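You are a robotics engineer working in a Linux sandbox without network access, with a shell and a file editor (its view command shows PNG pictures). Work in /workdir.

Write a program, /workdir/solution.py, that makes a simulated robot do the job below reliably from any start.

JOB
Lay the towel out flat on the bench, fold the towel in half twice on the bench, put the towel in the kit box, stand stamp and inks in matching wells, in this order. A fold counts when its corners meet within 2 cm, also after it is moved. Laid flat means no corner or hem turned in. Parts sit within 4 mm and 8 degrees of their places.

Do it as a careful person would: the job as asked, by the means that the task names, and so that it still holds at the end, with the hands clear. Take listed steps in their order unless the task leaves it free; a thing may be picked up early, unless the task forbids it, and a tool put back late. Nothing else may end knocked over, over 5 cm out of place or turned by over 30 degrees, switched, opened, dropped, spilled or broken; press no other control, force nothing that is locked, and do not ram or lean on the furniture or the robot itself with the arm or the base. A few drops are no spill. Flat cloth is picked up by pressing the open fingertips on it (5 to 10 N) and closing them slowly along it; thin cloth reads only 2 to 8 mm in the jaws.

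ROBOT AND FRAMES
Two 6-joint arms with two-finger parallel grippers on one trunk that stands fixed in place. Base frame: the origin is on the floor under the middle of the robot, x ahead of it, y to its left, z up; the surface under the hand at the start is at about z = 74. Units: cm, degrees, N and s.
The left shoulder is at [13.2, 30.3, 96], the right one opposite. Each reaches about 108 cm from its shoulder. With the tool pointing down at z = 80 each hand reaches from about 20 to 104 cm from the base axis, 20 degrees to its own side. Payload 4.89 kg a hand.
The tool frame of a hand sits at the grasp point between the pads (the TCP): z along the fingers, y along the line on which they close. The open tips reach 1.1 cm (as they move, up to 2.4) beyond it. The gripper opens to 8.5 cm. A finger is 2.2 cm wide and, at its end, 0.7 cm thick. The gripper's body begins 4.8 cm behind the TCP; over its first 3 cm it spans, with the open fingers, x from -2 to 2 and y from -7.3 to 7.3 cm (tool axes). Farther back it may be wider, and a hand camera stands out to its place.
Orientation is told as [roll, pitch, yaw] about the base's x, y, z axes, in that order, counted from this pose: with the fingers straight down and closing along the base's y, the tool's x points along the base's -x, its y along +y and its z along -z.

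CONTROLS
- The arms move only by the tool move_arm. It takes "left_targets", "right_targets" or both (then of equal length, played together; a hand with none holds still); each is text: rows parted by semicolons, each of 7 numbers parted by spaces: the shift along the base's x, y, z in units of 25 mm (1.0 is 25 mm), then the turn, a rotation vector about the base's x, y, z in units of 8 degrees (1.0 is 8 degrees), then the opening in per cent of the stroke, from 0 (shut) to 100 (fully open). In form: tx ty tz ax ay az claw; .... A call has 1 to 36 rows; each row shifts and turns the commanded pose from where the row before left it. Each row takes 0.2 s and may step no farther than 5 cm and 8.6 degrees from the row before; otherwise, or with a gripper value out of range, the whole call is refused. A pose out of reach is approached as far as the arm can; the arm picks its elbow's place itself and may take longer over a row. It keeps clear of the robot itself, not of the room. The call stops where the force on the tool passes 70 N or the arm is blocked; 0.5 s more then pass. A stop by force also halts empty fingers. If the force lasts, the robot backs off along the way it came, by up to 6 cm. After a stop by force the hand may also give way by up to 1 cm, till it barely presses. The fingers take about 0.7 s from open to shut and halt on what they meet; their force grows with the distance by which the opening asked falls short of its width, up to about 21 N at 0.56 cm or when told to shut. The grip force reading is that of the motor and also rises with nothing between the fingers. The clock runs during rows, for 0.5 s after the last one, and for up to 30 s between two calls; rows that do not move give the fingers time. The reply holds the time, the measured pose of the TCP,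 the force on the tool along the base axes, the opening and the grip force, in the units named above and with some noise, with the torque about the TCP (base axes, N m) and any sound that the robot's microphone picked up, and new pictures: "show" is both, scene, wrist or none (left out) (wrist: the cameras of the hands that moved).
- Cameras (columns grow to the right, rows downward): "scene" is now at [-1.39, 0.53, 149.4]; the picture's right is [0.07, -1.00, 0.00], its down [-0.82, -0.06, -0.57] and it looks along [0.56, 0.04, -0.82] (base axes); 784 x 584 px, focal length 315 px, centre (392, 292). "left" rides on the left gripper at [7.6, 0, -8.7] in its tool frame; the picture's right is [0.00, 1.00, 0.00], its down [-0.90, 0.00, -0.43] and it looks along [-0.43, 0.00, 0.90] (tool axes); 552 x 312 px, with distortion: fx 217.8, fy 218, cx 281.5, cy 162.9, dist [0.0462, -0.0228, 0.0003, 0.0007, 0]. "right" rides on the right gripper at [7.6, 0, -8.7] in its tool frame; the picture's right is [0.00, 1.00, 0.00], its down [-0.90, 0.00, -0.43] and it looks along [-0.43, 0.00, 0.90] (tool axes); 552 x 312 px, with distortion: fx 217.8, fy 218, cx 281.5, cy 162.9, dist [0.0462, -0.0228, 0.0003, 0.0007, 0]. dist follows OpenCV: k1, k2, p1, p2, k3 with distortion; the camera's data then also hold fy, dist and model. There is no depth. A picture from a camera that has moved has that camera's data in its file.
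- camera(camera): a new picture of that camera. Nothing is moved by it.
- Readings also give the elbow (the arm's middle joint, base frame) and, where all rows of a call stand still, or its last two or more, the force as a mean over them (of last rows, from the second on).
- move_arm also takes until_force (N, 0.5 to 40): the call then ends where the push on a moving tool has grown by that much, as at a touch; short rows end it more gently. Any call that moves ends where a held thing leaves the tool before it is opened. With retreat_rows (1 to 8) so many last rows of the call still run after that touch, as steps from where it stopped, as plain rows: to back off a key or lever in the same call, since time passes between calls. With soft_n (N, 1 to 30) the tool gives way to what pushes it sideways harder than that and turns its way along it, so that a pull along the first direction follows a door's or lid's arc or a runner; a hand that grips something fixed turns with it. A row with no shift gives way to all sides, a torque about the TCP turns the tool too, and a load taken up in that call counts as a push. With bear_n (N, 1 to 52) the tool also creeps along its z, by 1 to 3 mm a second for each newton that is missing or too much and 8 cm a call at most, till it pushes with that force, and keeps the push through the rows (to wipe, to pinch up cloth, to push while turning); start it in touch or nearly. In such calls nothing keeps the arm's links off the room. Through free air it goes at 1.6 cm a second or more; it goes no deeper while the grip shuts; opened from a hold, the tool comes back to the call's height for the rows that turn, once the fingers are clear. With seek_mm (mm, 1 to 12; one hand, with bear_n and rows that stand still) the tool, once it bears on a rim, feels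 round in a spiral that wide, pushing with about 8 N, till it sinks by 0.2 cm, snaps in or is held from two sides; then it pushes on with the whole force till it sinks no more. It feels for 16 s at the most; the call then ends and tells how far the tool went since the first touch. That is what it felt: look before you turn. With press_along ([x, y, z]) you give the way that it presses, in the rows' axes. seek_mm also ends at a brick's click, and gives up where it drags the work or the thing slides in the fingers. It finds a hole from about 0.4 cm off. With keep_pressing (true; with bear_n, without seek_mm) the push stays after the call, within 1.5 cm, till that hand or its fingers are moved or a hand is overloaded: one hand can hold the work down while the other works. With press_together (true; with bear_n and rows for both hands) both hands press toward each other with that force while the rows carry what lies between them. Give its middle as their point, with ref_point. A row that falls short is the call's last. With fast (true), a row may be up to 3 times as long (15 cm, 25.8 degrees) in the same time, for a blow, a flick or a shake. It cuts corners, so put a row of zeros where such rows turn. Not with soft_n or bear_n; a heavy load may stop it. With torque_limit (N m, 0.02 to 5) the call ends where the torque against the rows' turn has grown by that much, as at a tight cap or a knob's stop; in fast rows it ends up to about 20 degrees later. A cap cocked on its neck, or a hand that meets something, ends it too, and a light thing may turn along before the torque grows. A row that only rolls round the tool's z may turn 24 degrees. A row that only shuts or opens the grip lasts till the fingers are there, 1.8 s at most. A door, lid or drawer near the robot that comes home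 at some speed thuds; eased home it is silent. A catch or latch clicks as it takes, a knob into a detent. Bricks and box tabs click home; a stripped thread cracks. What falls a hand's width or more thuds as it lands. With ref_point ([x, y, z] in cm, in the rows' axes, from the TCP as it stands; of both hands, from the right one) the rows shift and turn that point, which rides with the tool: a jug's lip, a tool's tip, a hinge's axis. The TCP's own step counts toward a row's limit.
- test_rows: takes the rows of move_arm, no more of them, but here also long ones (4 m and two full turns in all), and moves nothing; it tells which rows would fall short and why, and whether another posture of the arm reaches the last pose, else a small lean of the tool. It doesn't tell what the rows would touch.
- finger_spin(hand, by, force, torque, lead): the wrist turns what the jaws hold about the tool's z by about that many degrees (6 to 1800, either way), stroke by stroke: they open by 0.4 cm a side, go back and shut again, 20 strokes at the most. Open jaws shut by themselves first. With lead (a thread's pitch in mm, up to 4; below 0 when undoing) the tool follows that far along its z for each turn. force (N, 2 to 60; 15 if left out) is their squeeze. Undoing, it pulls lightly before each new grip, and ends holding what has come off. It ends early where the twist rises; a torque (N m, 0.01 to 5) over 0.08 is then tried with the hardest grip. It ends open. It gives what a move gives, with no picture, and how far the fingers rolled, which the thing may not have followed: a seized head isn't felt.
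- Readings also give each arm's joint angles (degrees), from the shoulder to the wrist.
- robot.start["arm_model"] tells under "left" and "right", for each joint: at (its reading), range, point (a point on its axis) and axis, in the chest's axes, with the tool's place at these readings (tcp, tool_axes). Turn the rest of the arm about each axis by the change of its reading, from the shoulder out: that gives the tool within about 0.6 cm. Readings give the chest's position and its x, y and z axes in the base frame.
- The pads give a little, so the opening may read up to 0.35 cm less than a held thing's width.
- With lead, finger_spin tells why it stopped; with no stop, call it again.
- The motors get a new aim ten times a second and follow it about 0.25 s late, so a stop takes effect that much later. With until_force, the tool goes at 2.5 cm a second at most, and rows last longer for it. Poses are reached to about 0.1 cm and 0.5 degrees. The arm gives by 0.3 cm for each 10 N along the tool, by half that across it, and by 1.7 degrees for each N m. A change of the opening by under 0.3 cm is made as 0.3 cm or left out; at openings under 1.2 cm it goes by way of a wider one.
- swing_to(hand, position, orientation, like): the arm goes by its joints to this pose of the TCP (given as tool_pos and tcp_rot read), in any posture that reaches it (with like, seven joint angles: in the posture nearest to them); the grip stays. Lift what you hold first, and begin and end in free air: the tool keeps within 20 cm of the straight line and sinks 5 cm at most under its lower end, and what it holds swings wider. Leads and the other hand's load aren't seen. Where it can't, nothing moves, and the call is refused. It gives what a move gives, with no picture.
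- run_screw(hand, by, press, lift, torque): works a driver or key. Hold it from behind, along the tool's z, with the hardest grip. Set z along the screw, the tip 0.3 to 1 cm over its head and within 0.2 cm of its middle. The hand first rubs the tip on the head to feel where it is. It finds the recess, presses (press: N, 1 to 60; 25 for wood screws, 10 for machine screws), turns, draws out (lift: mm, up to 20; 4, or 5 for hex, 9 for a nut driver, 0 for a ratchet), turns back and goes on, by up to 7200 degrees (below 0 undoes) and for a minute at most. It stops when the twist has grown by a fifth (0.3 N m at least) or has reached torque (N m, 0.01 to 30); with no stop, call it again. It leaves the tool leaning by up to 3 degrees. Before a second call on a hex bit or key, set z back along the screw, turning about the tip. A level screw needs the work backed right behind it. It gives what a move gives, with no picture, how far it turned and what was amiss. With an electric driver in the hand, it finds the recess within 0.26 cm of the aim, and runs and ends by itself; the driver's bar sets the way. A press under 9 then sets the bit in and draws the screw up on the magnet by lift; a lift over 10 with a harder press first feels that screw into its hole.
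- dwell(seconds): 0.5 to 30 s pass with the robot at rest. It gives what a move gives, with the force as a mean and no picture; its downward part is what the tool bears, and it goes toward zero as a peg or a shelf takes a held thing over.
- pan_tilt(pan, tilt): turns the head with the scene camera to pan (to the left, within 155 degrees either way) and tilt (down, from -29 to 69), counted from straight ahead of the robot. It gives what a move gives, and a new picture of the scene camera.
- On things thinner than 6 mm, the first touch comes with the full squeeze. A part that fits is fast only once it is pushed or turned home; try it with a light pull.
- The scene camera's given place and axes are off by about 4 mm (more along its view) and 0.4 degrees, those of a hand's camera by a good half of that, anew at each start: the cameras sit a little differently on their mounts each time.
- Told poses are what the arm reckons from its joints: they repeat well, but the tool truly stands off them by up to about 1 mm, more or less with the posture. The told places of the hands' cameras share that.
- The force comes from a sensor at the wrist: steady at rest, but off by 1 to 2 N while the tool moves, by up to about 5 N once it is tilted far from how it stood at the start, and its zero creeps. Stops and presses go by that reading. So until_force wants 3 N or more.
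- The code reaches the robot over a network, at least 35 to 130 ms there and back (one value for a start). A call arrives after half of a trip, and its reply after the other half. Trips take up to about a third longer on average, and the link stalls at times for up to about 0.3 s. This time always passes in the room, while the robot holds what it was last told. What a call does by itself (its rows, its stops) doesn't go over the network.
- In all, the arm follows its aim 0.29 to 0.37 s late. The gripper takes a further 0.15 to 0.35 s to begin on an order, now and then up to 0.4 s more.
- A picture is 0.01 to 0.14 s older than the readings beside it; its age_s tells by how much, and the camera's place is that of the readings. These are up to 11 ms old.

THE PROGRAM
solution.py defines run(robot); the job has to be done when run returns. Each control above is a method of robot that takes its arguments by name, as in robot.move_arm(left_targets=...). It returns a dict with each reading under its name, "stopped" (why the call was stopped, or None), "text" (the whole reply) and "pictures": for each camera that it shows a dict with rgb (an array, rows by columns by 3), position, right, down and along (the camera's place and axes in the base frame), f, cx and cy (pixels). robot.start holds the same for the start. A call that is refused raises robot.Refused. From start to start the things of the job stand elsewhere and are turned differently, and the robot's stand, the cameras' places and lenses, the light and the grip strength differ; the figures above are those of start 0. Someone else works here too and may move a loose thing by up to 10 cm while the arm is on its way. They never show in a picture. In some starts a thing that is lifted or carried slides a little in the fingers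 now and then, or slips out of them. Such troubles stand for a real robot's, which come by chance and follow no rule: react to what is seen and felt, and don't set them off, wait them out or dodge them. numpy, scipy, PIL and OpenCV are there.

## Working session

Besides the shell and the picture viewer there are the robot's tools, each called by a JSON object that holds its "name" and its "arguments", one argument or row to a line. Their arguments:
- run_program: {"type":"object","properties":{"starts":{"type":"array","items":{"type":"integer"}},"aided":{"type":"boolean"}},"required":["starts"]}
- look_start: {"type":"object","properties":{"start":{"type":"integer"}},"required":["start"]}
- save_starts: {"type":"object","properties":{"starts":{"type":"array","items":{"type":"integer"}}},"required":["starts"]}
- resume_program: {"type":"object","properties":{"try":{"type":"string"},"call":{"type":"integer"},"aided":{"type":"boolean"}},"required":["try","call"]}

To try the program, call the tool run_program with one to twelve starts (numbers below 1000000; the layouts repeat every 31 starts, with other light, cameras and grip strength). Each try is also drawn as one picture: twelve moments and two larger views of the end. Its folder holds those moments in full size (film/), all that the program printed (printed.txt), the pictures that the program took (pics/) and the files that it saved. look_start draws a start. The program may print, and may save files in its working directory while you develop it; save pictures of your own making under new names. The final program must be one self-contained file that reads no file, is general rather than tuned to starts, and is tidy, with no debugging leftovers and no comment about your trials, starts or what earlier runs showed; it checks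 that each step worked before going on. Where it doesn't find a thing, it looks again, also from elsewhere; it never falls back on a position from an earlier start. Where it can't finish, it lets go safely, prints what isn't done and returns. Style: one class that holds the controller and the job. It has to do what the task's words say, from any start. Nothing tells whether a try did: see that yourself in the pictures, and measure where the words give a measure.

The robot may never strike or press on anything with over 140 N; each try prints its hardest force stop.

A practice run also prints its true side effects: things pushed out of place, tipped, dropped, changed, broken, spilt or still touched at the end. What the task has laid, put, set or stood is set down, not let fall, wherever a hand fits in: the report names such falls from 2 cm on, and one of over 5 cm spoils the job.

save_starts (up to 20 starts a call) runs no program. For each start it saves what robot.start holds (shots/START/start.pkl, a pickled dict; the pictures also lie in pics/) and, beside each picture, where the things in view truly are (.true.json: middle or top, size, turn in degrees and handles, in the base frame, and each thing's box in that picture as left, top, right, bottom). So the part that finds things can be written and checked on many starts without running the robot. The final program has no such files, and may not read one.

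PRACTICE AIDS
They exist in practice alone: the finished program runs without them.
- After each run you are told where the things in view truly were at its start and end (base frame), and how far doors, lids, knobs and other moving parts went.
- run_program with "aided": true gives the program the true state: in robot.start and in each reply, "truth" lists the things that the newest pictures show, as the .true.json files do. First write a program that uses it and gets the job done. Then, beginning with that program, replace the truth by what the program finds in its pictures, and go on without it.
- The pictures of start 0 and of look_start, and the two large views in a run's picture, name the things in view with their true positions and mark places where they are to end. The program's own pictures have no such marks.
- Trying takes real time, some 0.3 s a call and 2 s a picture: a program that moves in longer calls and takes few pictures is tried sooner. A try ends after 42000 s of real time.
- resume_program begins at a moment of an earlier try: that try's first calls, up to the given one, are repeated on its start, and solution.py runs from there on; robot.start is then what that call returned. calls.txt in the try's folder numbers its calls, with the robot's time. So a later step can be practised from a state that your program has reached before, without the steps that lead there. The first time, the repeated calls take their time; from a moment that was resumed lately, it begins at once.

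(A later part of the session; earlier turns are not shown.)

```bash
cd /workdir && for s in 200 202 222 226; do echo == $s; grep -E "^>>" runs/140_start$s/log.txt | grep -vE "^>> (CORN|pinch)" | cut -c1-150 | head -60; done
```

```text
== 200
>> VAR 0
>> @site [78.  1.] 0.0
>> SEEN 11 area 18 true 0.16 [29.7  6.  13.8 42.1] [17.1  1.3  0.7  2.8] 8.5 Z [0.  0.  0.  3.2] [15.2 21.4 22.   5.9]
>> trail done 24
>> SEEN 28 area 34 true 0.34 [62.8 10.7 26.5 96.5] [41.7  1.2  0.1  2.7] 6.4 Z [0.  0.8 3.5 0.4] [20.8 32.  44.3  9. ]
>> span 46.9
>> SCOOP 45 50 l [61.7,24.5] 135 1.0 r [62.0,-23.3] -135 1.0 passes None
>> spread 50 side 1 way -1
>> SEEN 57 area 73 true 0.73 [43.5 21.9 36.4 80.7] [22.4  0.2  0.2 11.1] 12.4 Z [0.6 0.  0.  0. ] [47.2 33.6 44.3 14.1]
>> span 43.2
>> SCOOP 74 79 l [62.1,23.6] 135 1.0 r [62.1,-21.4] -135 1.0 passes None
>> spread 79 side 1 way -1
>> SEEN 84 area 99 true 0.97 [33.8 47.3 34.3 47. ] [1.2 0.6 0.4 0.1] 0.8 Z [0.  0.  0.8 0. ] [46.4 34.4 45.2 33. ]
>> SEEN 90 area 99 true 0.97 [33.9 47.7 34.  46.9] [1.3 0.4 0.6 0.2] 1.0 Z [0.  0.  0.8 0. ] [46.4 34.4 45.2 33. ]
>> SKEW 90 seen -1.1 +0.5 true +0.3 -3.6 top 0.9 miss  1.3  0.4  0.6  0.2
>> SCOOP 90 94 l [95.6,22.8] 44 1.3 passes None
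>> SEEN 100 area 101 true 1.0 [34.6 47.6 34.1 47.4] [1.1 0.2 0.6 0.2] 0.8 Z [0.  0.  0.8 0. ] [46.7 34.3 45.9 33.4]
>> SKEW 100 seen -0.1 +0.3 true +0.3 -2.5 top 0.9 miss  1.1  0.2  0.6  0.2
>> SCOOP 100 104 l [97.8,24.6] 52 1.1 passes None
>> SEEN 110 area 101 true 1.0 [34.5 47.7 34.1 47.4] [1.1 0.2 0.6 0.1] 0.8 Z [0.  0.  0.8 0. ] [46.7 34.3 45.9 33.3]
>> SKEW 110 seen -0.0 +0.3 true +0.3 -2.6 top 0.9 miss  1.1  0.2  0.6  0.1
>> span 39.7
>> SCOOP 127 132 l [61.9,21.4] 135 1.0 r [62.2,-19.8] -135 1.0 passes None
>> spread 132 side 1 way -1
>> SEEN 137 area 89 true 0.89 [30.9 46.1 30.7 46.9] [0.9 0.6 0.4 0.1] 2.6 Z [0.4 0.7 0.  0.9] [46.  33.2 39.9 32.8]
>> span 45.0
>> spread FAILED at 150 the towel slipped from a hand
>> put_down done 155
>> SEEN 157 area 101 true 0.99 [34.3 47.2 34.5 47.8] [1.8 0.2 0.6 0.5] 1.3 Z [0.  1.3 0.4 0. ] [46.6 33.5 45.2 33. ]
>> SEEN 163 area 100 true 0.99 [34.2 47.6 34.3 47.6] [1.8 0.2 1.4 0.6] 1.3 Z [0.  1.3 0.4 0. ] [46.6 33.5 45.2 33. ]
>> SKEW 163 seen +0.2 +0.1 true +0.2 -3.8 top 1.4 miss  1.8  0.2  1.4  0.6
>> SCOOP 163 168 l [97.2,21.2] 40 1.8 r [60.1,-24.2] -132 1.4 passes None
>> SEEN 174 area 101 true 1.0 [34.2 47.6 34.4 47.6] [1.5 0.3 0.5 0.6] 1.0 Z [0.  0.4 0.5 0. ] [47.3 34.1 45.3 33. ]
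>> SKEW 174 seen +0.3 +0.1 true +0.0 -2.7 top 0.9 miss  1.5  0.3  0.5  0.6
>> SCOOP 174 178 l [97.3,21.3] 37 1.5 passes None
>> SEEN 184 area 101 true 1.0 [34.  47.7 34.5 47.6] [1.5 0.2 0.5 0.7] 1.0 Z [0.  0.4 0.5 0. ] [47.4 34.1 45.3 33. ]
>> SKEW 184 seen +0.3 +0.1 true +0.0 -2.7 top 0.9 miss  1.5  0.2  0.5  0.7
>> SCOOP 184 188 l [97.3,21.3] 40 1.5 passes None
>> SEEN 194 area 101 true 1.0 [34.3 47.6 34.2 47.7] [1.6 0.2 0.5 0.6] 1.1 Z [0.  0.4 0.5 0. ] [47.3 34.1 45.3 33.1]
>> SKEW 194 seen +0.4 +0.0 true +0.0 -2.6 top 0.9 miss  1.6  0.2  0.5  0.6
>> span 40.2
>> SCOOP 211 216 l [61.9,21.6] 135 1.0 r [62.1,-20.0] -135 1.0 passes None
>> spread 216 side 1 way -1
>> SEEN 220 area 91 true 0.9 [30.5 46.5 31.4 47.4] [0.4 0.4 0.2 0.4] 2.8 Z [0.2 0.4 0.8 1.1] [47.5 27.9 44.1 33.4]
>> span 44.9
>> spread FAILED at 231 the towel slipped from a hand
>> put_down done 237
>> ERR late
== 202
>> VAR 1
>> @site [87.  4.] 0.0
>> SEEN 11 area 15 true 0.14 [39.9 32.8 18.7 89.5] [25.   1.4 20.5 39.1] 6.4 Z [0. 0. 0. 5.] [15.3 19.5 23.2  7.8]
>> trail done 24
>> SEEN 28 area 44 true 0.44 [39.9 30.7 48.4 28.3] [6.1 0.  8.8 0.1] 2.7 Z [0.  0.  2.6 0. ] [24.6 33.1 39.8 18.4]
>> span 35.2
>> SCOOP 45 50 l [71.3,22.6] 135 1.0 r [71.4,-14.8] -135 1.0 passes None
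>> spread 50 side 1 way -1
>> SEEN 58 area 94 true 0.93 [34.1 46.7 33.5 43.5] [2.3 0.7 0.4 1. ] 2.2 Z [0.2 0.5 0.4 1. ] [46.5 32.7 45.6 30.2]
>> span 41.8
>> SCOOP 85 90 l [71.4,26.0] 135 1.0 r [71.2,-17.9] -135 1.0 passes None
>> spread 90 side 1 way -1
>> SEEN 94 area 100 true 0.98 [34.1 45.9 34.9 48. ] [1.8 0.1 0.2 0.8] 1.3 Z [0.  0.  0.4 0. ] [45.9 34.6 45.8 32.8]
>> SEEN 102 area 100 true 0.98 [34.2 46.  34.8 48. ] [1.8 0.1 0.3 0.6] 1.3 Z [0.  0.  0.4 0. ] [45.9 34.6 45.8 32.8]
>> SEEN 102 area 99 true 0.98 [34.  46.2 34.8 47.6] [1.8 0.1 0.3 0.7] 1.3 Z [0.  0.  0.4 0. ] [45.9 34.6 45.8 32.8]
>> SKEW 102 seen -0.6 +0.0 true -0.0 -3.2 top 1.0 miss  1.8  0.1  0.3  0.7
>> SCOOP 102 106 l [106.7,27.1] 44 1.8 passes None
>> SEEN 114 area 100 true 0.99 [33.8 46.1 35.  48. ] [1.2 0.1 0.4 0.6] 0.9 Z [0.  0.  0.4 0. ] [46.  34.6 45.9 32.9]
>> SEEN 114 area 99 true 0.99 [33.8 46.3 34.9 47.6] [1.5 0.1 0.4 0.7] 1.0 Z [0.  0.  0.4 0. ] [46.  34.6 45.9 32.9]
>> SKEW 114 seen -0.7 +0.1 true +0.0 -3.1 top 0.8 miss  1.5  0.1  0.4  0.7
>> SCOOP 114 118 l [106.4,27.2] 45 1.5 passes None
>> SEEN 126 area 100 true 0.99 [33.7 46.2 35.  48. ] [1.4 0.1 0.2 0.7] 0.9 Z [0.  0.  0.4 0. ] [45.9 34.6 45.9 32.8]
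>> SEEN 126 area 99 true 0.99 [33.8 46.3 34.8 47.7] [1.5 0.  0.4 0.7] 1.1 Z [0.  0.  0.4 0. ] [45.9 34.6 45.9 32.8]
>> SKEW 126 seen -0.7 +0.1 true -0.1 -3.1 top 0.8 miss  1.5  0.0  0.4  0.7
>> span 39.3
>> SCOOP 143 148 l [71.3,24.7] 135 1.0 r [71.1,-16.6] -135 1.0 passes None
>> spread 148 side 1 way -1
>> SEEN 154 area 101 true 0.99 [34.3 46.8 34.5 47.9] [0.9 1.1 0.3 0.5] 0.9 Z [0.1 0.1 0.2 1.8] [46.9 34.5 44.9 33.1]
>> SEEN 162 area 100 true 0.99 [34.2 46.8 34.6 47.5] [0.8 1.2 0.4 0.5] 0.8 Z [0.1 0.1 0.2 1.8] [46.9 34.5 44.9 33.1]
>> SEEN 162 area 100 true 0.99 [34.4 47.  34.3 47.3] [0.7 1.2 0.6 0.3] 0.9 Z [0.1 0.1 0.2 1.8] [46.9 34.5 44.9 33.1]
>> SKEW 162 seen +0.9 -1.3 true -0.1 -2.9 top 1.9 miss  0.7  1.2  0.6  0.3
>> SCOOP 162 166 l [72.0,27.9] 133 1.2 passes None
>> SEEN 172 area 100 true 1.0 [34.6 47.4 34.3 47.1] [0.6 1.2 0.5 0.2] 0.8 Z [0.  0.1 0.2 1.9] [46.9 34.5 45.7 33.5]
>> SKEW 172 seen +0.5 -0.6 true -0.1 -2.0 top 2.0 miss  0.6  1.2  0.5  0.2
>> SCOOP 172 176 l [71.7,28.5] 138 1.2 passes None
>> SEEN 184 area 101 true 1.0 [34.5 47.6 34.4 47.6] [0.5 1.1 0.4 0.5] 0.7 Z [0.  0.1 0.2 1.9] [47.  34.6 46.  33.5]
>> SEEN 184 area 101 true 1.0 [34.7 47.7 34.1 47.2] [0.6 1.2 0.5 0.3] 0.9 Z [0.  0.1 0.2 1.9] [47.  34.6 46.  33.5]
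>> SKEW 184 seen +0.7 -0.4 true -0.1 -1.6 top 2.0 miss  0.6  1.2  0.5  0.3
>> span 40.5
>> SCOOP 201 206 l [71.1,25.2] 135 1.0 r [71.1,-17.1] -135 1.0 passes None
>> spread 206 side 1 way -1
>> SEEN 210 area 102 true 1.0 [34.5 47.4 34.5 47.9] [1.6 1.1 0.6 0.4] 1.1 Z [1.6 0.  0.  0. ] [45.5 34.4 45.4 32.3]
>> ERR late
== 222
>> VAR 0
>> @site [81. 15.] -5.0
>> SEEN 11 area 21 true 0.2 [29.6  8.  44.7 60.9] [14.1  1.9  0.5 22. ] 6.4 Z [0. 0. 0. 0.] [15.6 16.5 19.7  7.6]
>> trail done 23
>> SEEN 27 area 30 true 0.3 [70.3 32.7 29.4 16.7] [ 3.7 16.6  0.   2. ] 2.2 Z [1.2 0.  0.  0. ] [31.5 16.8 26.9 21.3]
>> spread FAILED at 36 stopped in row 20 (left hand): the held thing left the tool; the commanded pose is now the
>> put_down done 42
>> SEEN 45 area 14 true 0.14 [12.3 15.7 19.6 15. ] [1.  0.4 3.3 1.8] 2.0 Z [6.4 0.  0.  0. ] [ 2.9  7.7 10.6 12.4]
>> trail done 57
>> SEEN 59 area 36 true 0.35 [74.1 16.8 28.  56. ] [35.7  0.   2.7  0.5] 4.5 Z [0.  0.5 0.  1.9] [28.3  5.3 28.6  7.5]
>> span 42.3
>> spread 77 side -1 way -1
>> SEEN 82 area 58 true 0.57 [56.3 12.4 29.8 85.1] [29.9  0.1  0.1 12.5] 12.1 Z [0.  0.  0.1 0.7] [31.6 22.6 34.4  8.2]
>> span 46.5
>> SCOOP 99 104 l [67.4,40.5] 130 1.0 r [63.2,-7.9] -140 1.0 passes None
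>> spread 104 side 1 way -1
>> SEEN 111 area 67 true 0.66 [37.8 17.4 43.2 76.3] [10.5  0.1  0.1 25.6] 12.5 Z [0.3 0.8 0.1 0.8] [33.6 33.8 32.6  8.4]
>> span 46.1
>> SCOOP 138 143 l [67.3,40.4] 130 1.0 r [63.4,-7.7] -140 1.0 passes None
>> spread 143 side 1 way -1
>> SEEN 150 area 76 true 0.75 [36.2 21.8 42.2 78.2] [10.2  0.1  0.2 20.4] 11.6 Z [1.4 0.  0.2 0.1] [45.4 33.4 42.4 18.2]
>> SEEN 157 area 71 true 0.7 [35.1 21.2 37.8 69.4] [ 9.1  0.2  0.1 18.9] 11.0 Z [0.1 0.  0.2 1.1] [38.9 33.4 41.6 18.5]
>> span 45.4
>> SCOOP 174 179 l [67.3,39.9] 130 1.0 r [62.9,-6.9] -140 1.0 passes None
>> spread 179 side 1 way -1
>> SEEN 186 area 100 true 0.98 [34.6 46.8 33.9 47.3] [0.8 0.1 0.2 0.6] 0.7 Z [0.  0.9 0.  0. ] [46.6 34.3 46.8 34.1]
>> SEEN 194 area 100 true 0.98 [34.7 46.9 33.8 47.5] [0.8 0.1 0.5 0.8] 0.6 Z [0.  0.9 0.  0. ] [46.6 34.3 46.8 34.1]
>> SEEN 194 area 99 true 0.98 [34.8 46.8 33.6 47.2] [1.  0.2 0.  0.3] 0.8 Z [0.  0.9 0.  0. ] [46.6 34.3 46.8 34.1]
>> SKEW 194 seen +0.5 -1.3 true +0.2 -1.5 top 1.2 miss  1.0  0.2  0.0  0.3
>> SCOOP 194 198 l [102.3,38.6] 28 1.0 passes None
>> ERR late
== 226
>> VAR 0
>> @site [75. 19.] 0.0
>> SEEN 11 area 21 true 0.2 [41.5  2.6 26.9 65.8] [28.   0.2  0.8 12.7] 7.4 Z [0.  0.  0.  0.6] [15.8 20.  25.1  5.5]
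>> trail done 23
>> SEEN 25 area 29 true 0.3 [99.1 15.9 25.5 91.9] [64.3  0.3  2.6  0.5] 6.6 Z [1.7 0.  0.  1.1] [32.2 14.  20.7 23.7]
>> span 51.7
>> spread 43 side -1 way -1
>> SEEN 50 area 54 true 0.55 [58.6 27.1 19.7 33. ] [7.4 0.8 0.1 1. ] 4.1 Z [1.9 0.  0.4 0. ] [43.7 23.5 41.5 30.9]
>> span 41.0
>> SCOOP 67 72 l [59.0,40.3] 135 1.0 r [59.4,-2.6] -135 1.0 passes None
>> spread 72 side 1 way -1
>> SEEN 77 area 98 true 0.96 [34.6 45.5 33.4 47.4] [0.7 0.4 0.3 1.5] 1.1 Z [0.  0.8 0.  0. ] [46.2 34.4 45.8 31.3]
>> SEEN 85 area 97 true 0.96 [34.5 45.9 33.3 47.1] [0.6 0.4 0.3 1.3] 1.0 Z [0.  0.8 0.  0. ] [46.2 34.4 45.8 31.3]
>> SEEN 85 area 98 true 0.96 [34.9 45.6 33.2 47.7] [0.8 0.4 0.3 1.5] 1.3 Z [0.  0.8 0.  0. ] [46.2 34.4 45.8 31.3]
>> SKEW 85 seen +0.1 -1.5 true +0.1 -4.1 top 1.4 miss  0.8  0.4  0.3  1.5
>> SCOOP 85 90 l [93.6,42.3] 39 0.8 r [91.4,-5.4] -54 1.5 passes None
>> SEEN 96 area 98 true 0.97 [34.8 46.  33.2 47.6] [0.7 0.4 0.3 1.2] 0.9 Z [0.  0.8 0.  0. ] [46.2 34.3 45.8 31.5]
>> SKEW 96 seen +0.2 -1.6 true -0.0 -3.9 top 1.4 miss  0.7  0.4  0.3  1.2
>> SCOOP 96 100 r [91.4,-5.3] -53 1.2 passes None
>> SEEN 106 area 98 true 0.97 [34.7 46.  33.4 47.7] [0.7 0.4 0.1 1.3] 0.9 Z [0.  0.8 0.  0. ] [46.2 34.3 45.9 31.7]
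>> SKEW 106 seen +0.2 -1.4 true -0.0 -3.7 top 1.4 miss  0.7  0.4  0.1  1.3
>> SCOOP 106 110 r [91.5,-5.5] -53 1.3 passes None
>> SEEN 116 area 98 true 0.97 [34.6 46.1 33.4 47.8] [0.7 0.3 0.2 1.2] 0.9 Z [0.  0.8 0.  0. ] [46.2 34.3 45.9 31.8]
>> SKEW 116 seen +0.3 -1.5 true -0.0 -3.7 top 1.4 miss  0.7  0.3  0.2  1.2
>> span 41.8
>> SCOOP 133 138 l [59.0,40.8] 135 1.0 r [58.9,-2.6] -135 1.0 passes None
>> spread 138 side 1 way -1
>> SEEN 143 area 100 true 0.99 [33.9 46.8 34.6 47.5] [0.4 0.2 1.3 0.7] 0.9 Z [0.4 0.  0.  1.4] [47.3 33.9 45.  32.4]
>> SEEN 149 area 100 true 0.99 [34.  47.1 34.6 47.5] [0.4 0.1 1.8 0.6] 1.2 Z [0.4 0.  0.  1.4] [47.3 33.9 45.  32.4]
>> SKEW 149 seen -0.2 +0.2 true -0.2 -3.2 top 1.5 miss  0.4  0.1  1.8  0.6
>> SCOOP 149 153 r [57.8,-5.9] -140 1.8 passes None
>> SEEN 159 area 100 true 0.99 [34.1 47.5 34.6 47.5] [0.4 0.1 1.2 0.4] 0.8 Z [0.4 0.  0.  1.5] [47.2 34.1 46.3 33.5]
>> SKEW 159 seen +0.1 +0.0 true -0.2 -1.4 top 1.6 miss  0.4  0.1  1.2  0.4
>> SCOOP 159 163 r [57.5,-6.2] -134 1.2 passes None
>> SEEN 169 area 100 true 1.0 [34.  47.6 34.6 47.5] [0.4 0.1 1.2 0.5] 0.9 Z [0.4 0.  0.  1.6] [47.2 34.1 46.2 33.4]
>> SKEW 169 seen +0.1 +0.1 true -0.2 -1.5 top 1.7 miss  0.4  0.1  1.2  0.5
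>> SCOOP 169 173 r [57.5,-6.2] -134 1.2 passes None
>> SEEN 179 area 101 true 0.99 [34.1 47.7 34.6 47.4] [0.3 0.1 1.3 0.4] 0.9 Z [0.4 0.  0.  1.7] [47.1 34.4 46.3 33.4]
>> SKEW 179 seen +0.3 +0.1 true -0.1 -1.4 top 1.8 miss  0.3  0.1  1.3  0.4
>> span 42.0
>> SCOOP 196 201 l [59.1,40.9] 135 1.0 r [59.1,-3.1] -135 1.0 passes None
>> spread 201 side 1 way -1
>> SEEN 206 area 99 true 0.99 [34.7 46.2 33.9 47.3] [0.8 0.2 0.1 0.7] 0.7 Z [0.4 0.8 0.  0. ] [46.1 34.2 47.4 33.8]
>> SEEN 214 area 99 true 0.99 [34.8 46.3 33.7 47.2] [1.  0.1 0.3 0.5] 0.8 Z [0.4 0.8 0.  0. ] [46.1 34.2 47.4 33.8]
>> SEEN 214 area 100 true 0.99 [34.9 46.4 33.8 47.7] [0.9 0.2 0.2 0.6] 0.8 Z [0.4 0.8 0.  0. ] [46.1 34.2 47.4 33.8]
>> SKEW 214 seen +0.4 -0.9 true -0.0 -1.3 top 0.9 miss  0.9  0.2  0.2  0.6
>> SCOOP 214 218 l [93.7,43.1] 31 0.9 passes None
>> ERR late
```

```bash
cd /workdir && rm -rf src_bak_140 && cp -r src src_bak_140 && cat dev/ed.py tmp/fk.sh dev/off.py && cat src/10_arm.py
```

```text
def sub(f,a,b):
    f='/workdir/src/'+f if '/' not in f else f
    s=open(f).read(); assert s.count(a)==1,(f,a,s.count(a)); open(f,'w').write(s.replace(a,b))
def method(f,name,new):
    import re
    f='/workdir/src/'+f; s=open(f).read()
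    m=re.search(r'(    @staticmethod\n)?    def '+name+r'\(.*?\n(?=\n    (def |@|# ---)|\n*\Z)',s,re.S); assert m,name
    rest=s[m.end():]
    open(f,'w').write(s[:m.start()]+(new.strip('\n')+'\n'+rest if new else rest[1:]))
cd /workdir; dev/build.sh dev/harness.py dev/gaps.py dev/x.py && (OMP_NUM_THREADS=1 timeout 560 python3 tmp/fake.py $1 > tmp/f1.txt 2>&1 & OMP_NUM_THREADS=1 timeout 560 python3 tmp/fake.py $2 > tmp/f2.txt 2>&1; wait; cat tmp/f1.txt tmp/f2.txt | cut -c1-220)
import sys,pickle,numpy as np
sys.path.insert(0,'/workdir/dev')
from core import *
np.set_printoptions(precision=1,suppress=True,linewidth=200)
LAY={0:(67,15.5),1:(82,-29.5),2:(67,10.5),3:(82,-19.5),4:(87,-14.5),5:(97,-34.5),6:(87,-24.5),7:(77,-24.5),8:(67,-24.5),9:(92,-29.5),11:(62,-9.5),12:(62,10.5),15:(97,-24.5),16:(72,20.5),17:(102,-19.5),18:(72,15.5),22:(77,10.5),25:(82,-39.5),26:(72,-19.5),29:(87,-54.5)}
def job(s):
    st=pickle.load(open('/workdir/shots/%d/start.pkl'%s,'rb'))
    j=KitJob(SimpleNamespace(start=st)); b=np.array(LAY[s])+[.3,0]
    g=j.grid(ROOM,.5,74); P=g.points[...,:2]
    j.bench=SimpleNamespace(grid=g,back=np.array([1.,0]),depth=b[0]+41.5,inside=np.min([41.5,79]-abs(P-b),axis=2),clutter=np.linalg.norm(P-b-[-5.3,-58],axis=2)<14)
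    c=b+[-23.5,5]; j.box=SimpleNamespace(along=np.array([1.,0]),across=np.array([0,1.]),centre=c,bay=c+[0,3.3])
    j.parts={n:b+[-21+d,-18] for n,d in zip(INKS+('stamp',),(-12,-6,6,12,0))}
    j.mark_obstacles()
    import glob
    cs=[c for c in sorted(glob.glob('/workdir/runs/0[3-9]*_start%d/ctx00*.pkl'%s))]
    cs=[c for c in cs if hasattr(pickle.load(open(c,'rb'))['bench'],'depth')] if len(cs)<4 else cs
    if cs:
        d=pickle.load(open(cs[-1],'rb')); j.bench,j.box,j.parts=d['bench'],d['box'],d['parts']
    j.box_home=j.box.centre; j.bench.edges=[0,0,(np.array([-1.,0]),41.8-b[0]),(np.array([0,-1.]),79.8-b[1])]; j.real=bool(cs); j.site=j.choose_site(); return j
import glob,json
from t5 import recs
_R={}
def replay(run,n,j=None):
    """the job as it was at camera call n of a run, and that picture"""
    R=_R.setdefault(run,None) or recs('/workdir/runs/'+run); _R[run]=R
    cams=[r for r in R if r[1] in('camera','pan_tilt')]; fs=sorted(glob.glob(f'/workdir/runs/{run}/pics/*.png'),key=lambda f:int(f.split('/')[-1].split('_')[0]))[-len(cams):]
    r,f=min(zip(cams,fs),key=lambda x:abs(x[0][0]-n+.1))
    if j is None:
        j=KitJob(SimpleNamespace(start=r[2])); cs=sorted(glob.glob(f'/workdir/runs/{run}/ctx*.pkl'))
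        vars(j).update(pickle.load(open(([c for c in cs if int(c.split('ctx')[1][:-4])<=n] or cs[:1])[-1],'rb')))
    j.state.update(r[2]); j.truth=r[3]; raw=json.load(open(f[:-3]+'json')); raw['rgb']=cv2.imread(f)[...,::-1]; j.file=f
    return j,j.prepared(f.split('_')[-1][:-4],raw)
def sheet(T,c):
    T=list(T); T+=[T[0]*0]*(-len(T)%c); cv2.imwrite('/workdir/tmp/a.png',np.vstack([np.hstack(T[i:i+c]) for i in range(0,len(T),c)]))
    # ------------------------------------------------------------------ arm model

    def measure_arm(self, model):
        """Link lengths and offsets of one arm, from the robot's own description."""
        points = np.array(model["point"]) + self.state["chest position"]
        normal = np.array(model["axis"][1])
        base, shoulder, _, elbow, wrist, _, flange = points

        def in_plane(vector):
            return np.linalg.norm(vector - normal * (vector @ normal))

        tcp = np.array(model["tcp"]) + self.state["chest position"]
        knuckle = (flange - wrist) @ model["axis"][5]
        return SimpleNamespace(
            base=base, upper=in_plane(elbow - shoulder), fore=in_plane(wrist - elbow),
            offset=(points[5] - base) @ normal, knuckle=abs(knuckle),
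            hand=abs((tcp - wrist) @ model["axis"][6]) + TIP)

    @staticmethod
    def turn_of(pose):
        lean = Rotation.from_rotvec([pose[5], -pose[4], 0.0], degrees=True)
        return lean * Rotation.from_euler("z", pose[3], degrees=True)

    def fingers_of(self, pose):
        angle = np.radians(np.hypot(pose[4], pose[5]))
        return np.append(np.sin(angle) * self.unit(pose[4:6]), -np.cos(angle))

    def pose_of(self, tip, turn):
        fingers = turn.apply([0.0, 0.0, -1.0])
        lean = np.degrees(np.arccos(np.clip(-fingers[2], -1, 1))) * self.unit(fingers[:2])
        pose = self.at(tip, tip[2], 0.0, lean)
        pose[3] = (self.turn_of(pose).inv() * turn).as_rotvec(degrees=True)[2]
        return pose

    def pose(self, hand):
        """The hand's present pose, with its yaw counted the way that the wrist can turn."""
        turn = Rotation.from_euler("xyz", self.state[hand + "_tcp_rot"], degrees=True)
        tip = self.state[hand + "_tool_pos"] + turn.apply([0.0, 0.0, -TIP])
        return self.unwound(hand, self.pose_of(tip, turn))

    def unwound(self, hand, pose):
        joints = self.posture(hand, pose)
        about = joints.bearing + joints.twist
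        return self.at(pose, pose[2], about + self.wrap(pose[3] - about), pose[4:6])

    def posture(self, hand, pose):
        """Where the arm's joints are for a pose, and how much reach it has to spare."""
        arm = self.arms[hand]
        fingers = self.fingers_of(pose)
        knuckle = pose[:3] - arm.hand * fingers
        out = (knuckle - arm.base)[:2]
        skew = np.arcsin(np.clip(arm.offset / np.linalg.norm(out), -1, 1))
        bearing = self.heading(out) - np.degrees(skew)
        ahead = np.append(self.toward(bearing), 0.0)
        normal = np.append(self.toward(bearing + 90), 0.0)
        forward = self.unit(np.cross(fingers, normal))
        corner = knuckle - arm.knuckle * forward
        wrist = corner - arm.offset * normal
        span = np.linalg.norm(wrist - arm.base)
        cosine = (arm.upper ** 2 + span ** 2 - arm.fore ** 2) / (2 * arm.upper * span)
        rise = np.arctan2(wrist[2] - arm.base[2], (wrist - arm.base) @ ahead)
        rise += np.arccos(np.clip(cosine, -1, 1))
        elbow = arm.base + arm.upper * (np.cos(rise) * ahead + [0.0, 0.0, np.sin(rise)])
        return SimpleNamespace(bearing=bearing, spare=arm.upper + arm.fore - span, elbow=elbow,
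                               wrist=wrist, corner=corner, knuckle=knuckle,
                               inboard=arm.offset * normal,
                               cramped=span < 25 or (wrist - arm.base) @ ahead < 15,
                               twist=-self.heading(self.turn_of(pose).inv().apply(forward)))

    def reachable(self, hand, pose):
        return self.posture(hand, pose).spare >= 0.7

    def comfortable(self, hand, pose, spare=1.2):
        """Whether the arm takes a pose with room to spare, in its joints and from the wall."""
        joints = self.posture(hand, pose)
        return (joints.spare >= spare and abs(joints.twist) < WRIST_RANGE and not joints.cramped
                and not self.overhang(hand, pose))

    def overhang(self, hand, pose):
        """By how much a hand is too near the bench's far edge, where a wall may stand."""
        if self.bench is None or pose[:2] @ self.bench.back < self.bench.depth - 35:
            return 0.0
        joints = self.posture(hand, pose)
        bulges = pose[:3] + self.turn_of(pose).apply([CAMERA_MOUNT, (0, 3, 8), (0, -3, 8)])
        bulges = np.vstack([bulges, joints.knuckle, joints.corner])
        return max((bulges[:, :2] @ self.bench.back).max() + 6.0 - self.bench.depth, 0.0)

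    def allowed(self, hand, pose):
        """The nearest pose that is within reach and clear of the wall."""
        pose = self.leaned(hand, pose)
        excess = self.overhang(hand, pose)
        return self.shifted(pose, -excess * self.bench.back) if excess else pose

    def leaned(self, hand, pose, way=None):
        """The pose, leaning just as far as the arm needs (outward unless told), else drawn in."""
        if self.reachable(hand, pose):
            return pose
        outward = self.unit(pose[:2] - self.arms[hand].base[:2])
        way = outward if way is None else way
        along, most = pose[4:6] @ way, np.clip(MAX_LEAN + pose[2] - BENCH_Z - 2, MAX_LEAN, 76)
        room = max(np.sqrt(max(along ** 2 + most ** 2 - pose[4:6] @ pose[4:6], 0)) - along, 0)

        def eased(amount):
            inward, lean = -max(amount - room, 0) * outward, min(amount, room) * way
            return pose + [*inward, 0, 0, *lean]

        low, high = 0.0, room + 30
        for _ in range(9):
            middle = (low + high) / 2
            low, high = (low, middle) if self.reachable(hand, eased(middle)) else (middle, high)
        return eased(high)

    def body(self, hand, pose, opening):
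        """Spheres (x, y, z, radius) that cover the arm and its hand."""
        joints, base = self.posture(hand, pose), self.arms[hand].base
        turn = self.turn_of(pose)
        camera_side, closing, back = turn.apply([[-1, 0, 0], [0, 1, 0], [0, 0, 1]])
        tip, inboard = pose[:3], joints.inboard
        limbs = [(base + inboard, joints.elbow + inboard, 7.5),
                 (joints.elbow + inboard, joints.elbow, 7.5),
                 (joints.elbow, joints.wrist, 5.0),
                 (joints.wrist - 0.1 * inboard, joints.corner, 5.0),
                 (1.2 * joints.corner - 0.2 * joints.knuckle, joints.knuckle, 4.7),
                 (joints.knuckle + 2 * back, tip + 11 * back, 4.7),
                 (tip + 11.5 * back - 2.5 * camera_side, tip + 12 * back + 8 * camera_side, 3.0)]
        for sign in (-1, 1):
            root = tip + 8 * back + sign * (2.5 + 0.3 * opening) * closing
            limbs.append((tip + back + sign * opening / 2 * closing, root, 2.2))
        spheres = []
        for start, end, radius in limbs:
            count = int(np.linalg.norm(end - start) / (0.6 * radius)) + 2
            spheres += [[*centre, radius] for centre in np.linspace(start, end, count)]
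        return np.array(spheres)

    def headroom(self, pose, opening):
        """How far a hand, apart from its fingertips, stays above the bench and what is on it."""
        half = opening / 2
        stations = [(1.1, half + 1.3, 3.0), (2.0, half + 3.0, 5.0), (2.0, 6.4 + 0.22 * half, 8.5),
                    (4.3, 2.5, 11.0)]
        outline = ndimage.zoom(stations, (2.5, 1), order=1)
        points = [(a * x, b * y, z) for x, y, z in outline for a in (-1, 1) for b in (-1, 1)]
        points += [(x, y, z) for x, z in ((-5.5, 10.0), (-9.8, 11.0)) for y in (-2.4, 2.4)]
        points = pose[:3] + self.turn_of(pose).apply(points)
        return float((points[:, 2] - self.ground(points, 1.0)).min())

    def ground(self, points, radius):
        """The height of what lies under these points, or this near to them."""
        return np.select([self.depth_in_bay(points) > radius, self.depth_in_box(points) > -radius,
                          self.clearance(points) < radius, self.on_bench(points) > -radius],
                         [TRAY_Z, TRAY_Z + BOX_DEPTH, TRAY_Z + STAMP_HEIGHT, BENCH_Z])

    def manageable(self, hand, pose, before=None):
        """Whether the arm takes a pose clear of everything, without unwinding its wrist on the way."""
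        joints = self.posture(hand, pose)
        if joints.spare < 0.9 or before is not None and abs(joints.twist - self.posture(hand, before).twist) > 180:
            return False
        bulges = np.array([joints.knuckle, joints.corner, joints.wrist])
        return (joints.knuckle[0] > TRUNK_FRONT and self.comfortable(hand, pose, 0.9)
                and self.gap(joints.knuckle, self.arms[hand].base) > NEAREST_HOLD
                and (pose[2] > BENCH_Z + 15 or self.headroom(pose, 2.0) > 0.7
                     and (bulges[:, 2] - self.ground(bulges, 8.0)).min() > 9))

    def room_between(self, poses, opening=4.0):
        """The clear distance between the two arms at these poses."""
        return self.apart(*(self.body(hand, poses[hand], opening) for hand in HANDS))

    @staticmethod
    def apart(first, second):
        distance = np.linalg.norm(first[:, None, :3] - second[None, :, :3], axis=2)
        return float((distance - first[:, None, 3] - second[None, :, 3]).min())

    def cheapest(self, options, opening):
        """Of each hand's options (a pose and a cost), the best that keep the arms apart, or None."""
        bodies = {}
        for choice in sorted(product(*options.values()), key=lambda both: sum(o.cost for o in both)):
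            for hand, option in zip(options, choice):
                if id(option) not in bodies:
                    bodies[id(option)] = self.body(hand, option.pose, opening)
            if len(choice) == 1 or self.apart(*(bodies[id(option)] for option in choice)) > ARM_GAP:
                return dict(zip(options, choice))
        return None

    # ------------------------------------------------------------------ motion

    def call(self, control, **arguments):
        reply = getattr(self.robot, control)(**arguments)
        self.state.update(reply)
        return reply

    def send(self, rows, **options):
        targets = {hand + "_targets": "; ".join(" ".join(f"{value:.4f}" for value in row)
                                                for row in own) for hand, own in rows.items()}
        return self.call("move_arm", **targets, **options)

    def rows_along(self, hand, poses):
        turns = Rotation.concatenate([self.turn_of(pose) for pose in poses])
        tcp = poses[:, :3] - TIP * turns.apply([0.0, 0.0, -1.0])
        steps = (turns[1:] * turns[:-1].inv()).as_rotvec(degrees=True)
        claw = np.full(len(steps), np.clip(100 * self.opening[hand] / STROKE, 0, 100))
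        return np.column_stack([np.diff(tcp, axis=0) / 2.5, steps / 8, claw])

    def timed(self, paths, step, ease):
        """Turn waypoints into one pose a row, in step for both hands and smoothed over `ease`."""
        routes = {}
        for hand, waypoints in paths.items():
            stops = [self.pose(hand)]
            stops += [self.unwound(hand, self.allowed(hand, pose)) for pose in waypoints]
            legs = [np.linspace(a, b, 13)[1:] for a, b in zip(stops, stops[1:])]
            routes[hand] = np.array(stops[:1] + [self.allowed(hand, p) for p in np.vstack(legs)])
        effort = 1e-6
        for hand, route in routes.items():
            rows = self.rows_along(hand, route)
            effort = np.maximum(effort, np.linalg.norm(rows[:, :3], axis=1) * 2.5 / step)
            effort = np.maximum(effort, np.linalg.norm(rows[:, 3:6], axis=1))
        clock = np.concatenate([[0.0], np.cumsum(effort)])
        ticks = np.linspace(0.0, clock[-1], int(np.ceil(clock[-1])) + 1)
        ticks = np.pad(ticks, ease - 1, mode="edge")
        window = np.ones(ease) / ease
        return {hand: np.column_stack([np.convolve(np.interp(ticks, clock, column), window, "valid")
                                       for column in route.T]) for hand, route in routes.items()}

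    def move(self, paths, step=4.5, ease=2, opening=None, **options):
        """Lead each hand through its waypoints.  True if nothing stopped it and it got there."""
        if opening is not None:
            self.opening.update({hand: opening for hand in paths})
        routes = self.timed(paths, step, ease)
        for first in range(0, len(next(iter(routes.values()))) - 1, 35):
            rows = {}
            for hand, route in routes.items():
                part = route[first + 1:first + 36]
                part = part + np.outer(np.linspace(1, 0, len(part) + 1)[1:],
                                       self.pose(hand) - route[first])
                rows[hand] = self.rows_along(hand, np.vstack([self.pose(hand), part, part[-1]]))
            try:
                if self.send(rows, **options)["stopped"]:
                    return False
            except self.robot.Refused:
                return False
        return all(np.linalg.norm(self.pose(hand)[:3] - route[-1, :3]) < 1.5
                   for hand, route in routes.items())

    def play(self, paths, counts, **options):
        """Lead each hand through its waypoints in one call, with so many rows to each."""
        clock, rows = np.cumsum([0, *counts]), {}
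        for hand, path in paths.items():
            columns = [np.interp(range(clock[-1] + 1), clock, column)
                       for column in np.vstack([self.pose(hand), path]).T]
            rows[hand] = self.rows_along(hand, np.column_stack(columns))
        return self.send(rows, **options)

    def go(self, paths, **options):
        """A move that has to arrive."""
        if not self.move(paths, **options):
            raise RuntimeError(self.state["stopped"] or "a hand did not get to its place")

    def set_jaws(self, hands, opening):
        self.opening.update({hand: opening for hand in hands})
        self.send({hand: [[0, 0, 0, 0, 0, 0, 100 * opening / STROKE]] for hand in hands})

    def width(self, hand):
        return self.state[hand + "_grip_width"]

    def risen(self, hand, z):
        """The hand's pose, upright and at least this high."""
        pose = self.pose(hand)
        return self.at(pose, max(pose[2], z), pose[3])

    def travel(self, goals, over=BENCH_Z + 12, **options):
        """Take empty hands to their goals, high enough to pass over all that is on the bench."""
        def paths():
            return {hand: [self.risen(hand, over), self.shifted(goal, z=max(goal[2], over)), goal]
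                    for hand, goal in goals.items()}

        if len(goals) == 1:
            self.make_way(*paths().popitem())
        if not self.move(paths(), **options):
            if self.state["stopped"]:
                raise RuntimeError(self.state["stopped"])
            self.park(*(hand for hand in HANDS if hand not in self.holding()))
            self.go(paths(), **options)

    def make_way(self, hand, waypoints):
        """Park the idle arm, as far out as need be, if it stands in the way of the working one."""
        idle, stops = OTHER[hand], [self.pose(hand), *waypoints]
        poses = np.vstack([np.linspace(a, b, 5) for a, b in zip(stops, stops[1:])])
        swept = np.vstack([self.body(hand, self.leaned(hand, pose), STROKE) for pose in poses])

        def room(pose):
            return min(self.apart(swept, self.body(idle, pose, STROKE)), 6)

        if room(self.pose(idle)) < 6 and idle not in self.holding():
            spots = [self.shifted(self.parked(idle), [-out / 3, SIDE[idle] * out]) for out in (0, 10, 20)]
            self.go({idle: [self.risen(idle, BENCH_Z + 14), max(spots, key=room)]})

    def parked(self, hand):
        aside = 14.0 if hand == "left" else 4.0
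        return self.at(self.arms[hand].base[:2] + [42.0, aside], BENCH_Z + 26, 0.0)

    def park(self, *hands):
        self.go({hand: [self.risen(hand, BENCH_Z + 14), self.parked(hand)] for hand in hands})
```

```bash
cd /workdir && cat tmp/fake.py && python3 - <<'E'
import sys; sys.path.insert(0,'dev')
from ed import *
sub('00_head.py',"HEM_INSET = 0.7                 # the same where the fingers have to catch two loose hems","HEM_INSET, HEM_LEAN = 1.0, 21   # of the fingers that have to catch the lower of two hems")
sub('00_head.py',"UNDERLAP = {1: 0.4,","UNDERLAP = {1: 1.4,")
sub('60_fold.py',"""        for side in (1, -1):
            ways = [[list(self.leanings(hand, SimpleNamespace(offset=side * SIDE[hand] * crease.span / 2,
                                                              turn=turn, pose=None), line))
                     for turn in (-90, 90)] for hand in HANDS]
""","""        ends = [SimpleNamespace(offset=-crease.span / 2, wish=0, pose=None),
                SimpleNamespace(offset=crease.span / 2, wish=-HEM_LEAN * (crease.layers == 2), pose=None)]
        for order in permutations(ends):
            ways = [[list(self.leanings(hand, self.changed(end, turn=turn), line)) for turn in (-90, 90)]
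                    for hand, end in zip(HANDS, order)]
""")
sub('60_fold.py',"""            options = [dict(lean=lean, pinched=lean, tilt=0, cost=(lean / 20) ** 2) for lean in range(-35, 36, 7)]
""","""            options = [dict(lean=lean, pinched=lean, tilt=0, cost=((lean - grip.wish) / (8 if grip.wish else 20)) ** 2)
                       for lean in range(-35, 36, 7)]
""")
sub('60_fold.py',"self.lift_and_lay(crease, self.pinch_layers)","self.lift_and_lay(crease, self.pinch_ridge)")
method('60_fold.py','pinch_layers','')
E
time bash tmp/fk.sh "25 16 0 7" "22 18 17 11"
```

```text
# smoke test of the motion code with a kinematic stand-in for the robot
import sys; sys.path.insert(0,'dev')
from off import *
def shp(j,c,u,L,W):
    v=j.leftward(u); K=[c+a*L/2*u+b*W/2*v for a,b in((1,1),(-1,1),(-1,-1),(1,-1))]
    o=j.evened(np.vstack([np.linspace(K[i],K[(i+1)%4],200)[:-1] for i in range(4)])); g=j.grid_around(c,40,1,74)
    return SimpleNamespace(outline=o,centre=c,area=L*W,cut=np.zeros(len(o),bool),pictures=[],grid=g,weave=np.ones((80,80),complex))
def fake(s):
    j=job(s); j.T=0; j.slack=2; j.low=99; j.W=0.19; j.least={2:.2,4:.25}; j.bites2=(3.4,); j.bites4=(4.,)
    def call(control,**k):
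        n=0; R={h:np.array([r.split() for r in k[h+'_targets'].split(';')],float) for h in HANDS if h+'_targets' in k}
        for h,r in R.items():
            assert len(r)<=36 and np.linalg.norm(r[:,:3],axis=1).max()<=(6 if 'fast' in k else 2) and np.linalg.norm(r[:,3:6],axis=1).max()<=8.6/8*(3 if 'fast' in k else 1),(len(r),r); n=len(r)
        for i in range(n):
            for h,r in R.items():
                j.state[h+'_tool_pos']=j.state[h+'_tool_pos']+2.5*r[i,:3]*(0.7 if 'until_force' in k else 1)
                j.state[h+'_tcp_rot']=(Rotation.from_rotvec(8*r[i,3:6],degrees=True)*Rotation.from_euler('xyz',j.state[h+'_tcp_rot'],degrees=True)).as_euler('xyz',degrees=True)
                j.state[h+'_grip_width']=max(r[i,6]*.085,.45)
            rb=j.room_between({h:j.pose(h) for h in HANDS})
            if rb<min(j.low-3,0.5): import traceback; print([f.name for f in traceback.extract_stack()][-7:-2],round(rb,1),j.pose("left"),j.pose("right"))
            j.low=min(j.low,rb)
        j.T+=n*.2+.5; j.state['stopped']=None; return {'stopped':None}
    j.call=call; j.picture=lambda c:None; j.find_box=lambda:None
    j.silhouette=lambda *a:j.shape
    j.towel_near=j.site.centre; j.park(*HANDS)
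    return j
if __name__=='__main__':
  import time
  I=lambda v:str(np.round(v).astype(int).tolist()).replace(' ','')
  for s in map(int,sys.argv[1:]):
    j=fake(s); j.shape=shp(j,j.on_site(0,0),j.site.left,47.3,34.4); o=[]
    j.W=.6; j.holding=lambda:[h for h in HANDS if j.opening[h]==0]; pl=j.plan_lift
    def plan(c):
        t=time.time(); p=pl(c)
        for q in [p]:
            H=q.holds; o.append('| '+{OVER_BRINK:'brink',OVER_WALL:'wall',WITH_SWING:'swing'}.get(q.berth.profile,'down')+'%s c%.1f s%d%d %ds '%(I([*q.berth.end,q.berth.heading]),q.cost,q.sense,q.crease.sense,time.time()-t)+I([H[0][h].lean for h in HANDS])+I([H[-1][h].tilt for h in HANDS]))
        return p
    j.plan_lift=plan; t=time.time()
    def find(d=52):
        a=47.3 if d>40 else 23.65
        j.shape=shp(j,j.towel_near+np.random.randn(2)*.6,j.toward(j.hd+90*(a>30)+np.random.randn()*(1 if a>30 else 4)),a,17.2); j.look_at(j.towel_near,d); return j.shape
    fly=j.fly
    def fl(p): j.hd=p.berth.heading; fly(p)
    j.find_towel=find; j.fly=fl
    try:
        c=j.fold_lengthwise(j.shape); st=dict(j.state)
        for c.sense in (1,):
            j.state=dict(st); j.box_towel(j.fold_across(c))
    except RuntimeError as e: o.append(str(e)[4:40]*('hangs' not in str(e)))
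    print(s,I(j.site.centre),round(j.T),round(time.time()-t),round(j.low,1),*o,flush=True)
25 [65,10] 145 21 3.2 | brink[58,8,0] c2.0 s10 8s [0,0][30,30] | brink[65,2,0] c1.2 s11 8s [-21,0][30,30] | wall[66,-31,0] c0.5 s11 2s [-7,0][10,20]
16 [87,7] 145 50 2.8 | swing[70,14,-180] c19.1 s-10 40s [0,0][-20,-30] | brink[55,-12,0] c15.7 s11 6s [-14,14][-10,30] | wall[56,29,0] c2.6 s11 2s [-7,0][30,20]
0 [83,1] 139 63 3.2 | swing[69,-4,-180] c13.8 s-10 47s [0,0][-30,-30] | wall[83,24,0] c18.6 s-11 12s [14,-7][-30,10] | wall[51,24,0] c1.5 s11 2s [0,14][20,20]
7 [66,24] 138 27 2.3 | swing[48,24,-180] c4.9 s-10 16s [0,0][-10,-30] | brink[60,9,0] c1.5 s11 6s [-21,0][30,30] | wall[61,-16,0] c0.4 s11 2s [-7,0][30,20]
22 [90,-1] 141 32 1.8 | swing[74,8,-180] c28.1 s-10 20s [0,0][-10,10] | brink[60,-24,0] c31.2 s11 7s [0,21][20,10] | wall[61,19,0] c2.4 s11 2s [-7,0][30,20]
18 [87,4] 61 33 11.4 | swing[72,-2,-180] c30.7 s-10 32s [0,0][-30,-30] two hands can't carry the towel from
17 [86,29] 140 13 3.0 | brink[78,26,0] c6.6 s10 4s [0,0][30,10] | brink[85,14,0] c6.5 s-11 5s [7,-21][-20,-10] | wall[85,-11,0] c0.8 s11 2s [-7,0][0,10]
11 [77,5] 146 53 2.6 | swing[63,6,-180] c5.6 s-10 41s [0,0][-30,-30] | wall[78,-1,0] c2.4 s11 8s [-21,0][30,20] | wall[46,-1,0] c0.7 s11 2s [-7,0][30,20]
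real	2m43.260s
user	4m52.238s
sys	0m1.317s
```

```bash
cd /workdir && python3 - <<'E'
import sys; sys.path.insert(0,'dev')
from ed import *
sub('60_fold.py',"""        ends = [SimpleNamespace(offset=-crease.span / 2, wish=0, pose=None),
                SimpleNamespace(offset=crease.span / 2, wish=-HEM_LEAN * (crease.layers == 2), pose=None)]
        for order in permutations(ends):
            ways = [[list(self.leanings(hand, self.changed(end, turn=turn), line)) for turn in (-90, 90)]
                    for hand, end in zip(HANDS, order)]
""","""        for side in (1, -1):
            ways = [[list(self.posed(hand, self.first_leanings(crease, side * SIDE[hand], turn), line))
                     for turn in (-90, 90)] for hand in HANDS]
""")
method('60_fold.py','leanings','''
    @staticmethod
    def first_leanings(crease, end, turn):
        """The ways to pinch one end of a crease, with the fingers leaning along it.

        At the strip's hems they lean outward, so that their edges bear on the rim of the lower layer.
        """
        for lean in range(-35, 36, 7):
            offset, cost = end * crease.span / 2, (lean / 20) ** 2
            if crease.layers == 2 and end > 0:
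                offset, cost = offset + HEM_INSET * np.clip(lean / HEM_LEAN, -1, 0), ((lean + HEM_LEAN) / 11) ** 2
            yield SimpleNamespace(offset=offset, turn=turn, lean=lean, pinched=lean, tilt=0, cost=cost, pose=None)

    def next_leanings(self, grip, wish):
        """The ways to go on from a grip: leaning nearly as it pinched, and tilted nearly as wished."""
        for bend, tilt in product((0, -9, 9, -18, 18), grip.tilt + np.arange(-30, 31, 10)):
            cost = (bend / 12) ** 2 + ((tilt - wish) / (45 - abs(wish) / 2)) ** 2 + ((tilt - grip.tilt) / 70) ** 2
            yield self.changed(grip, lean=grip.pinched + bend, tilt=tilt, cost=cost)

    def posed(self, hand, grips, line):
        """Those of these grips on a line (x, y, z, heading) that the arm can take, with their poses."""
        way = self.toward(line[3])
        along = self.leftward(way)
        for grip in grips:
            upright = self.at(line[:2] + grip.offset * along, line[2], line[3] + grip.turn, grip.lean * along)
            tilting = self.turn_of(self.at(line, 0.0, 0.0, -grip.tilt * way))
            pose = self.unwound(hand, self.pose_of(upright[:3], tilting * self.turn_of(upright)))
            if self.manageable(hand, pose, grip.pose):
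                yield self.changed(grip, pose=pose)
''')
sub('60_fold.py',"""                holds.append(self.cheapest({hand: list(self.leanings(hand, grip, lines[len(holds) - 1]))
""","""                line = lines[len(holds) - 1]
                holds.append(self.cheapest({hand: list(self.posed(hand, self.next_leanings(grip, line[4]), line))
""")
sub('60_fold.py',"(across > 0)]) - HEM_INSET - crease.span / 2","(across > 0)]) - crease.span / 2")
s=open('dev/z.py').read()
i=s.index('def _layers')
s=s[:i]+'''def _lifted(j,r,poses,way):
    if j.phase!='f2': return
    a,b=sorted(HANDS,key=lambda h:poses[h][:2]@j.leftward(way))
    j.go({h:[j.shifted(poses[h],z=79)] for h in HANDS},step=1.); j.picture(b); log('>> LIFTED',j.n,b,j.width(b),j.width(a))
around('pinch_ridge',None,_lifted)
around('settle',None,lambda j,r,w,*a:j.phase in('f2',) and [j.picture(h) for h in w])
_so=Dev.smooth_out
Dev.smooth_out=lambda j,s,t:_so(j,s,max(t,LAX))
LAX=0
Dev.limit=760
FLAT_BY=450
'''
open('dev/z.py','w').write(s)
open('dev/v.py','w').write("VARS=[('','LAX=1.4; FLAT_BY=370; UNDERLAP[1]=1.6'),('','LAX=1.4; FLAT_BY=370; UNDERLAP[1]=1.3')]\n")
E
dev/build.sh dev/harness.py dev/gaps.py dev/x.py && OMP_NUM_THREADS=1 python3 tmp/fake.py 17 && dev/build.sh dev/harness.py dev/gaps.py dev/z.py dev/v.py
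```

```text
17 [86,29] 139 13 3.0 | brink[78,26,0] c6.6 s10 4s [0,0][30,10] | brink[85,14,0] c6.5 s-11 5s [7,-21][-20,-10] | wall[85,-11,0] c0.8 s11 2s [-7,0][0,10]
```

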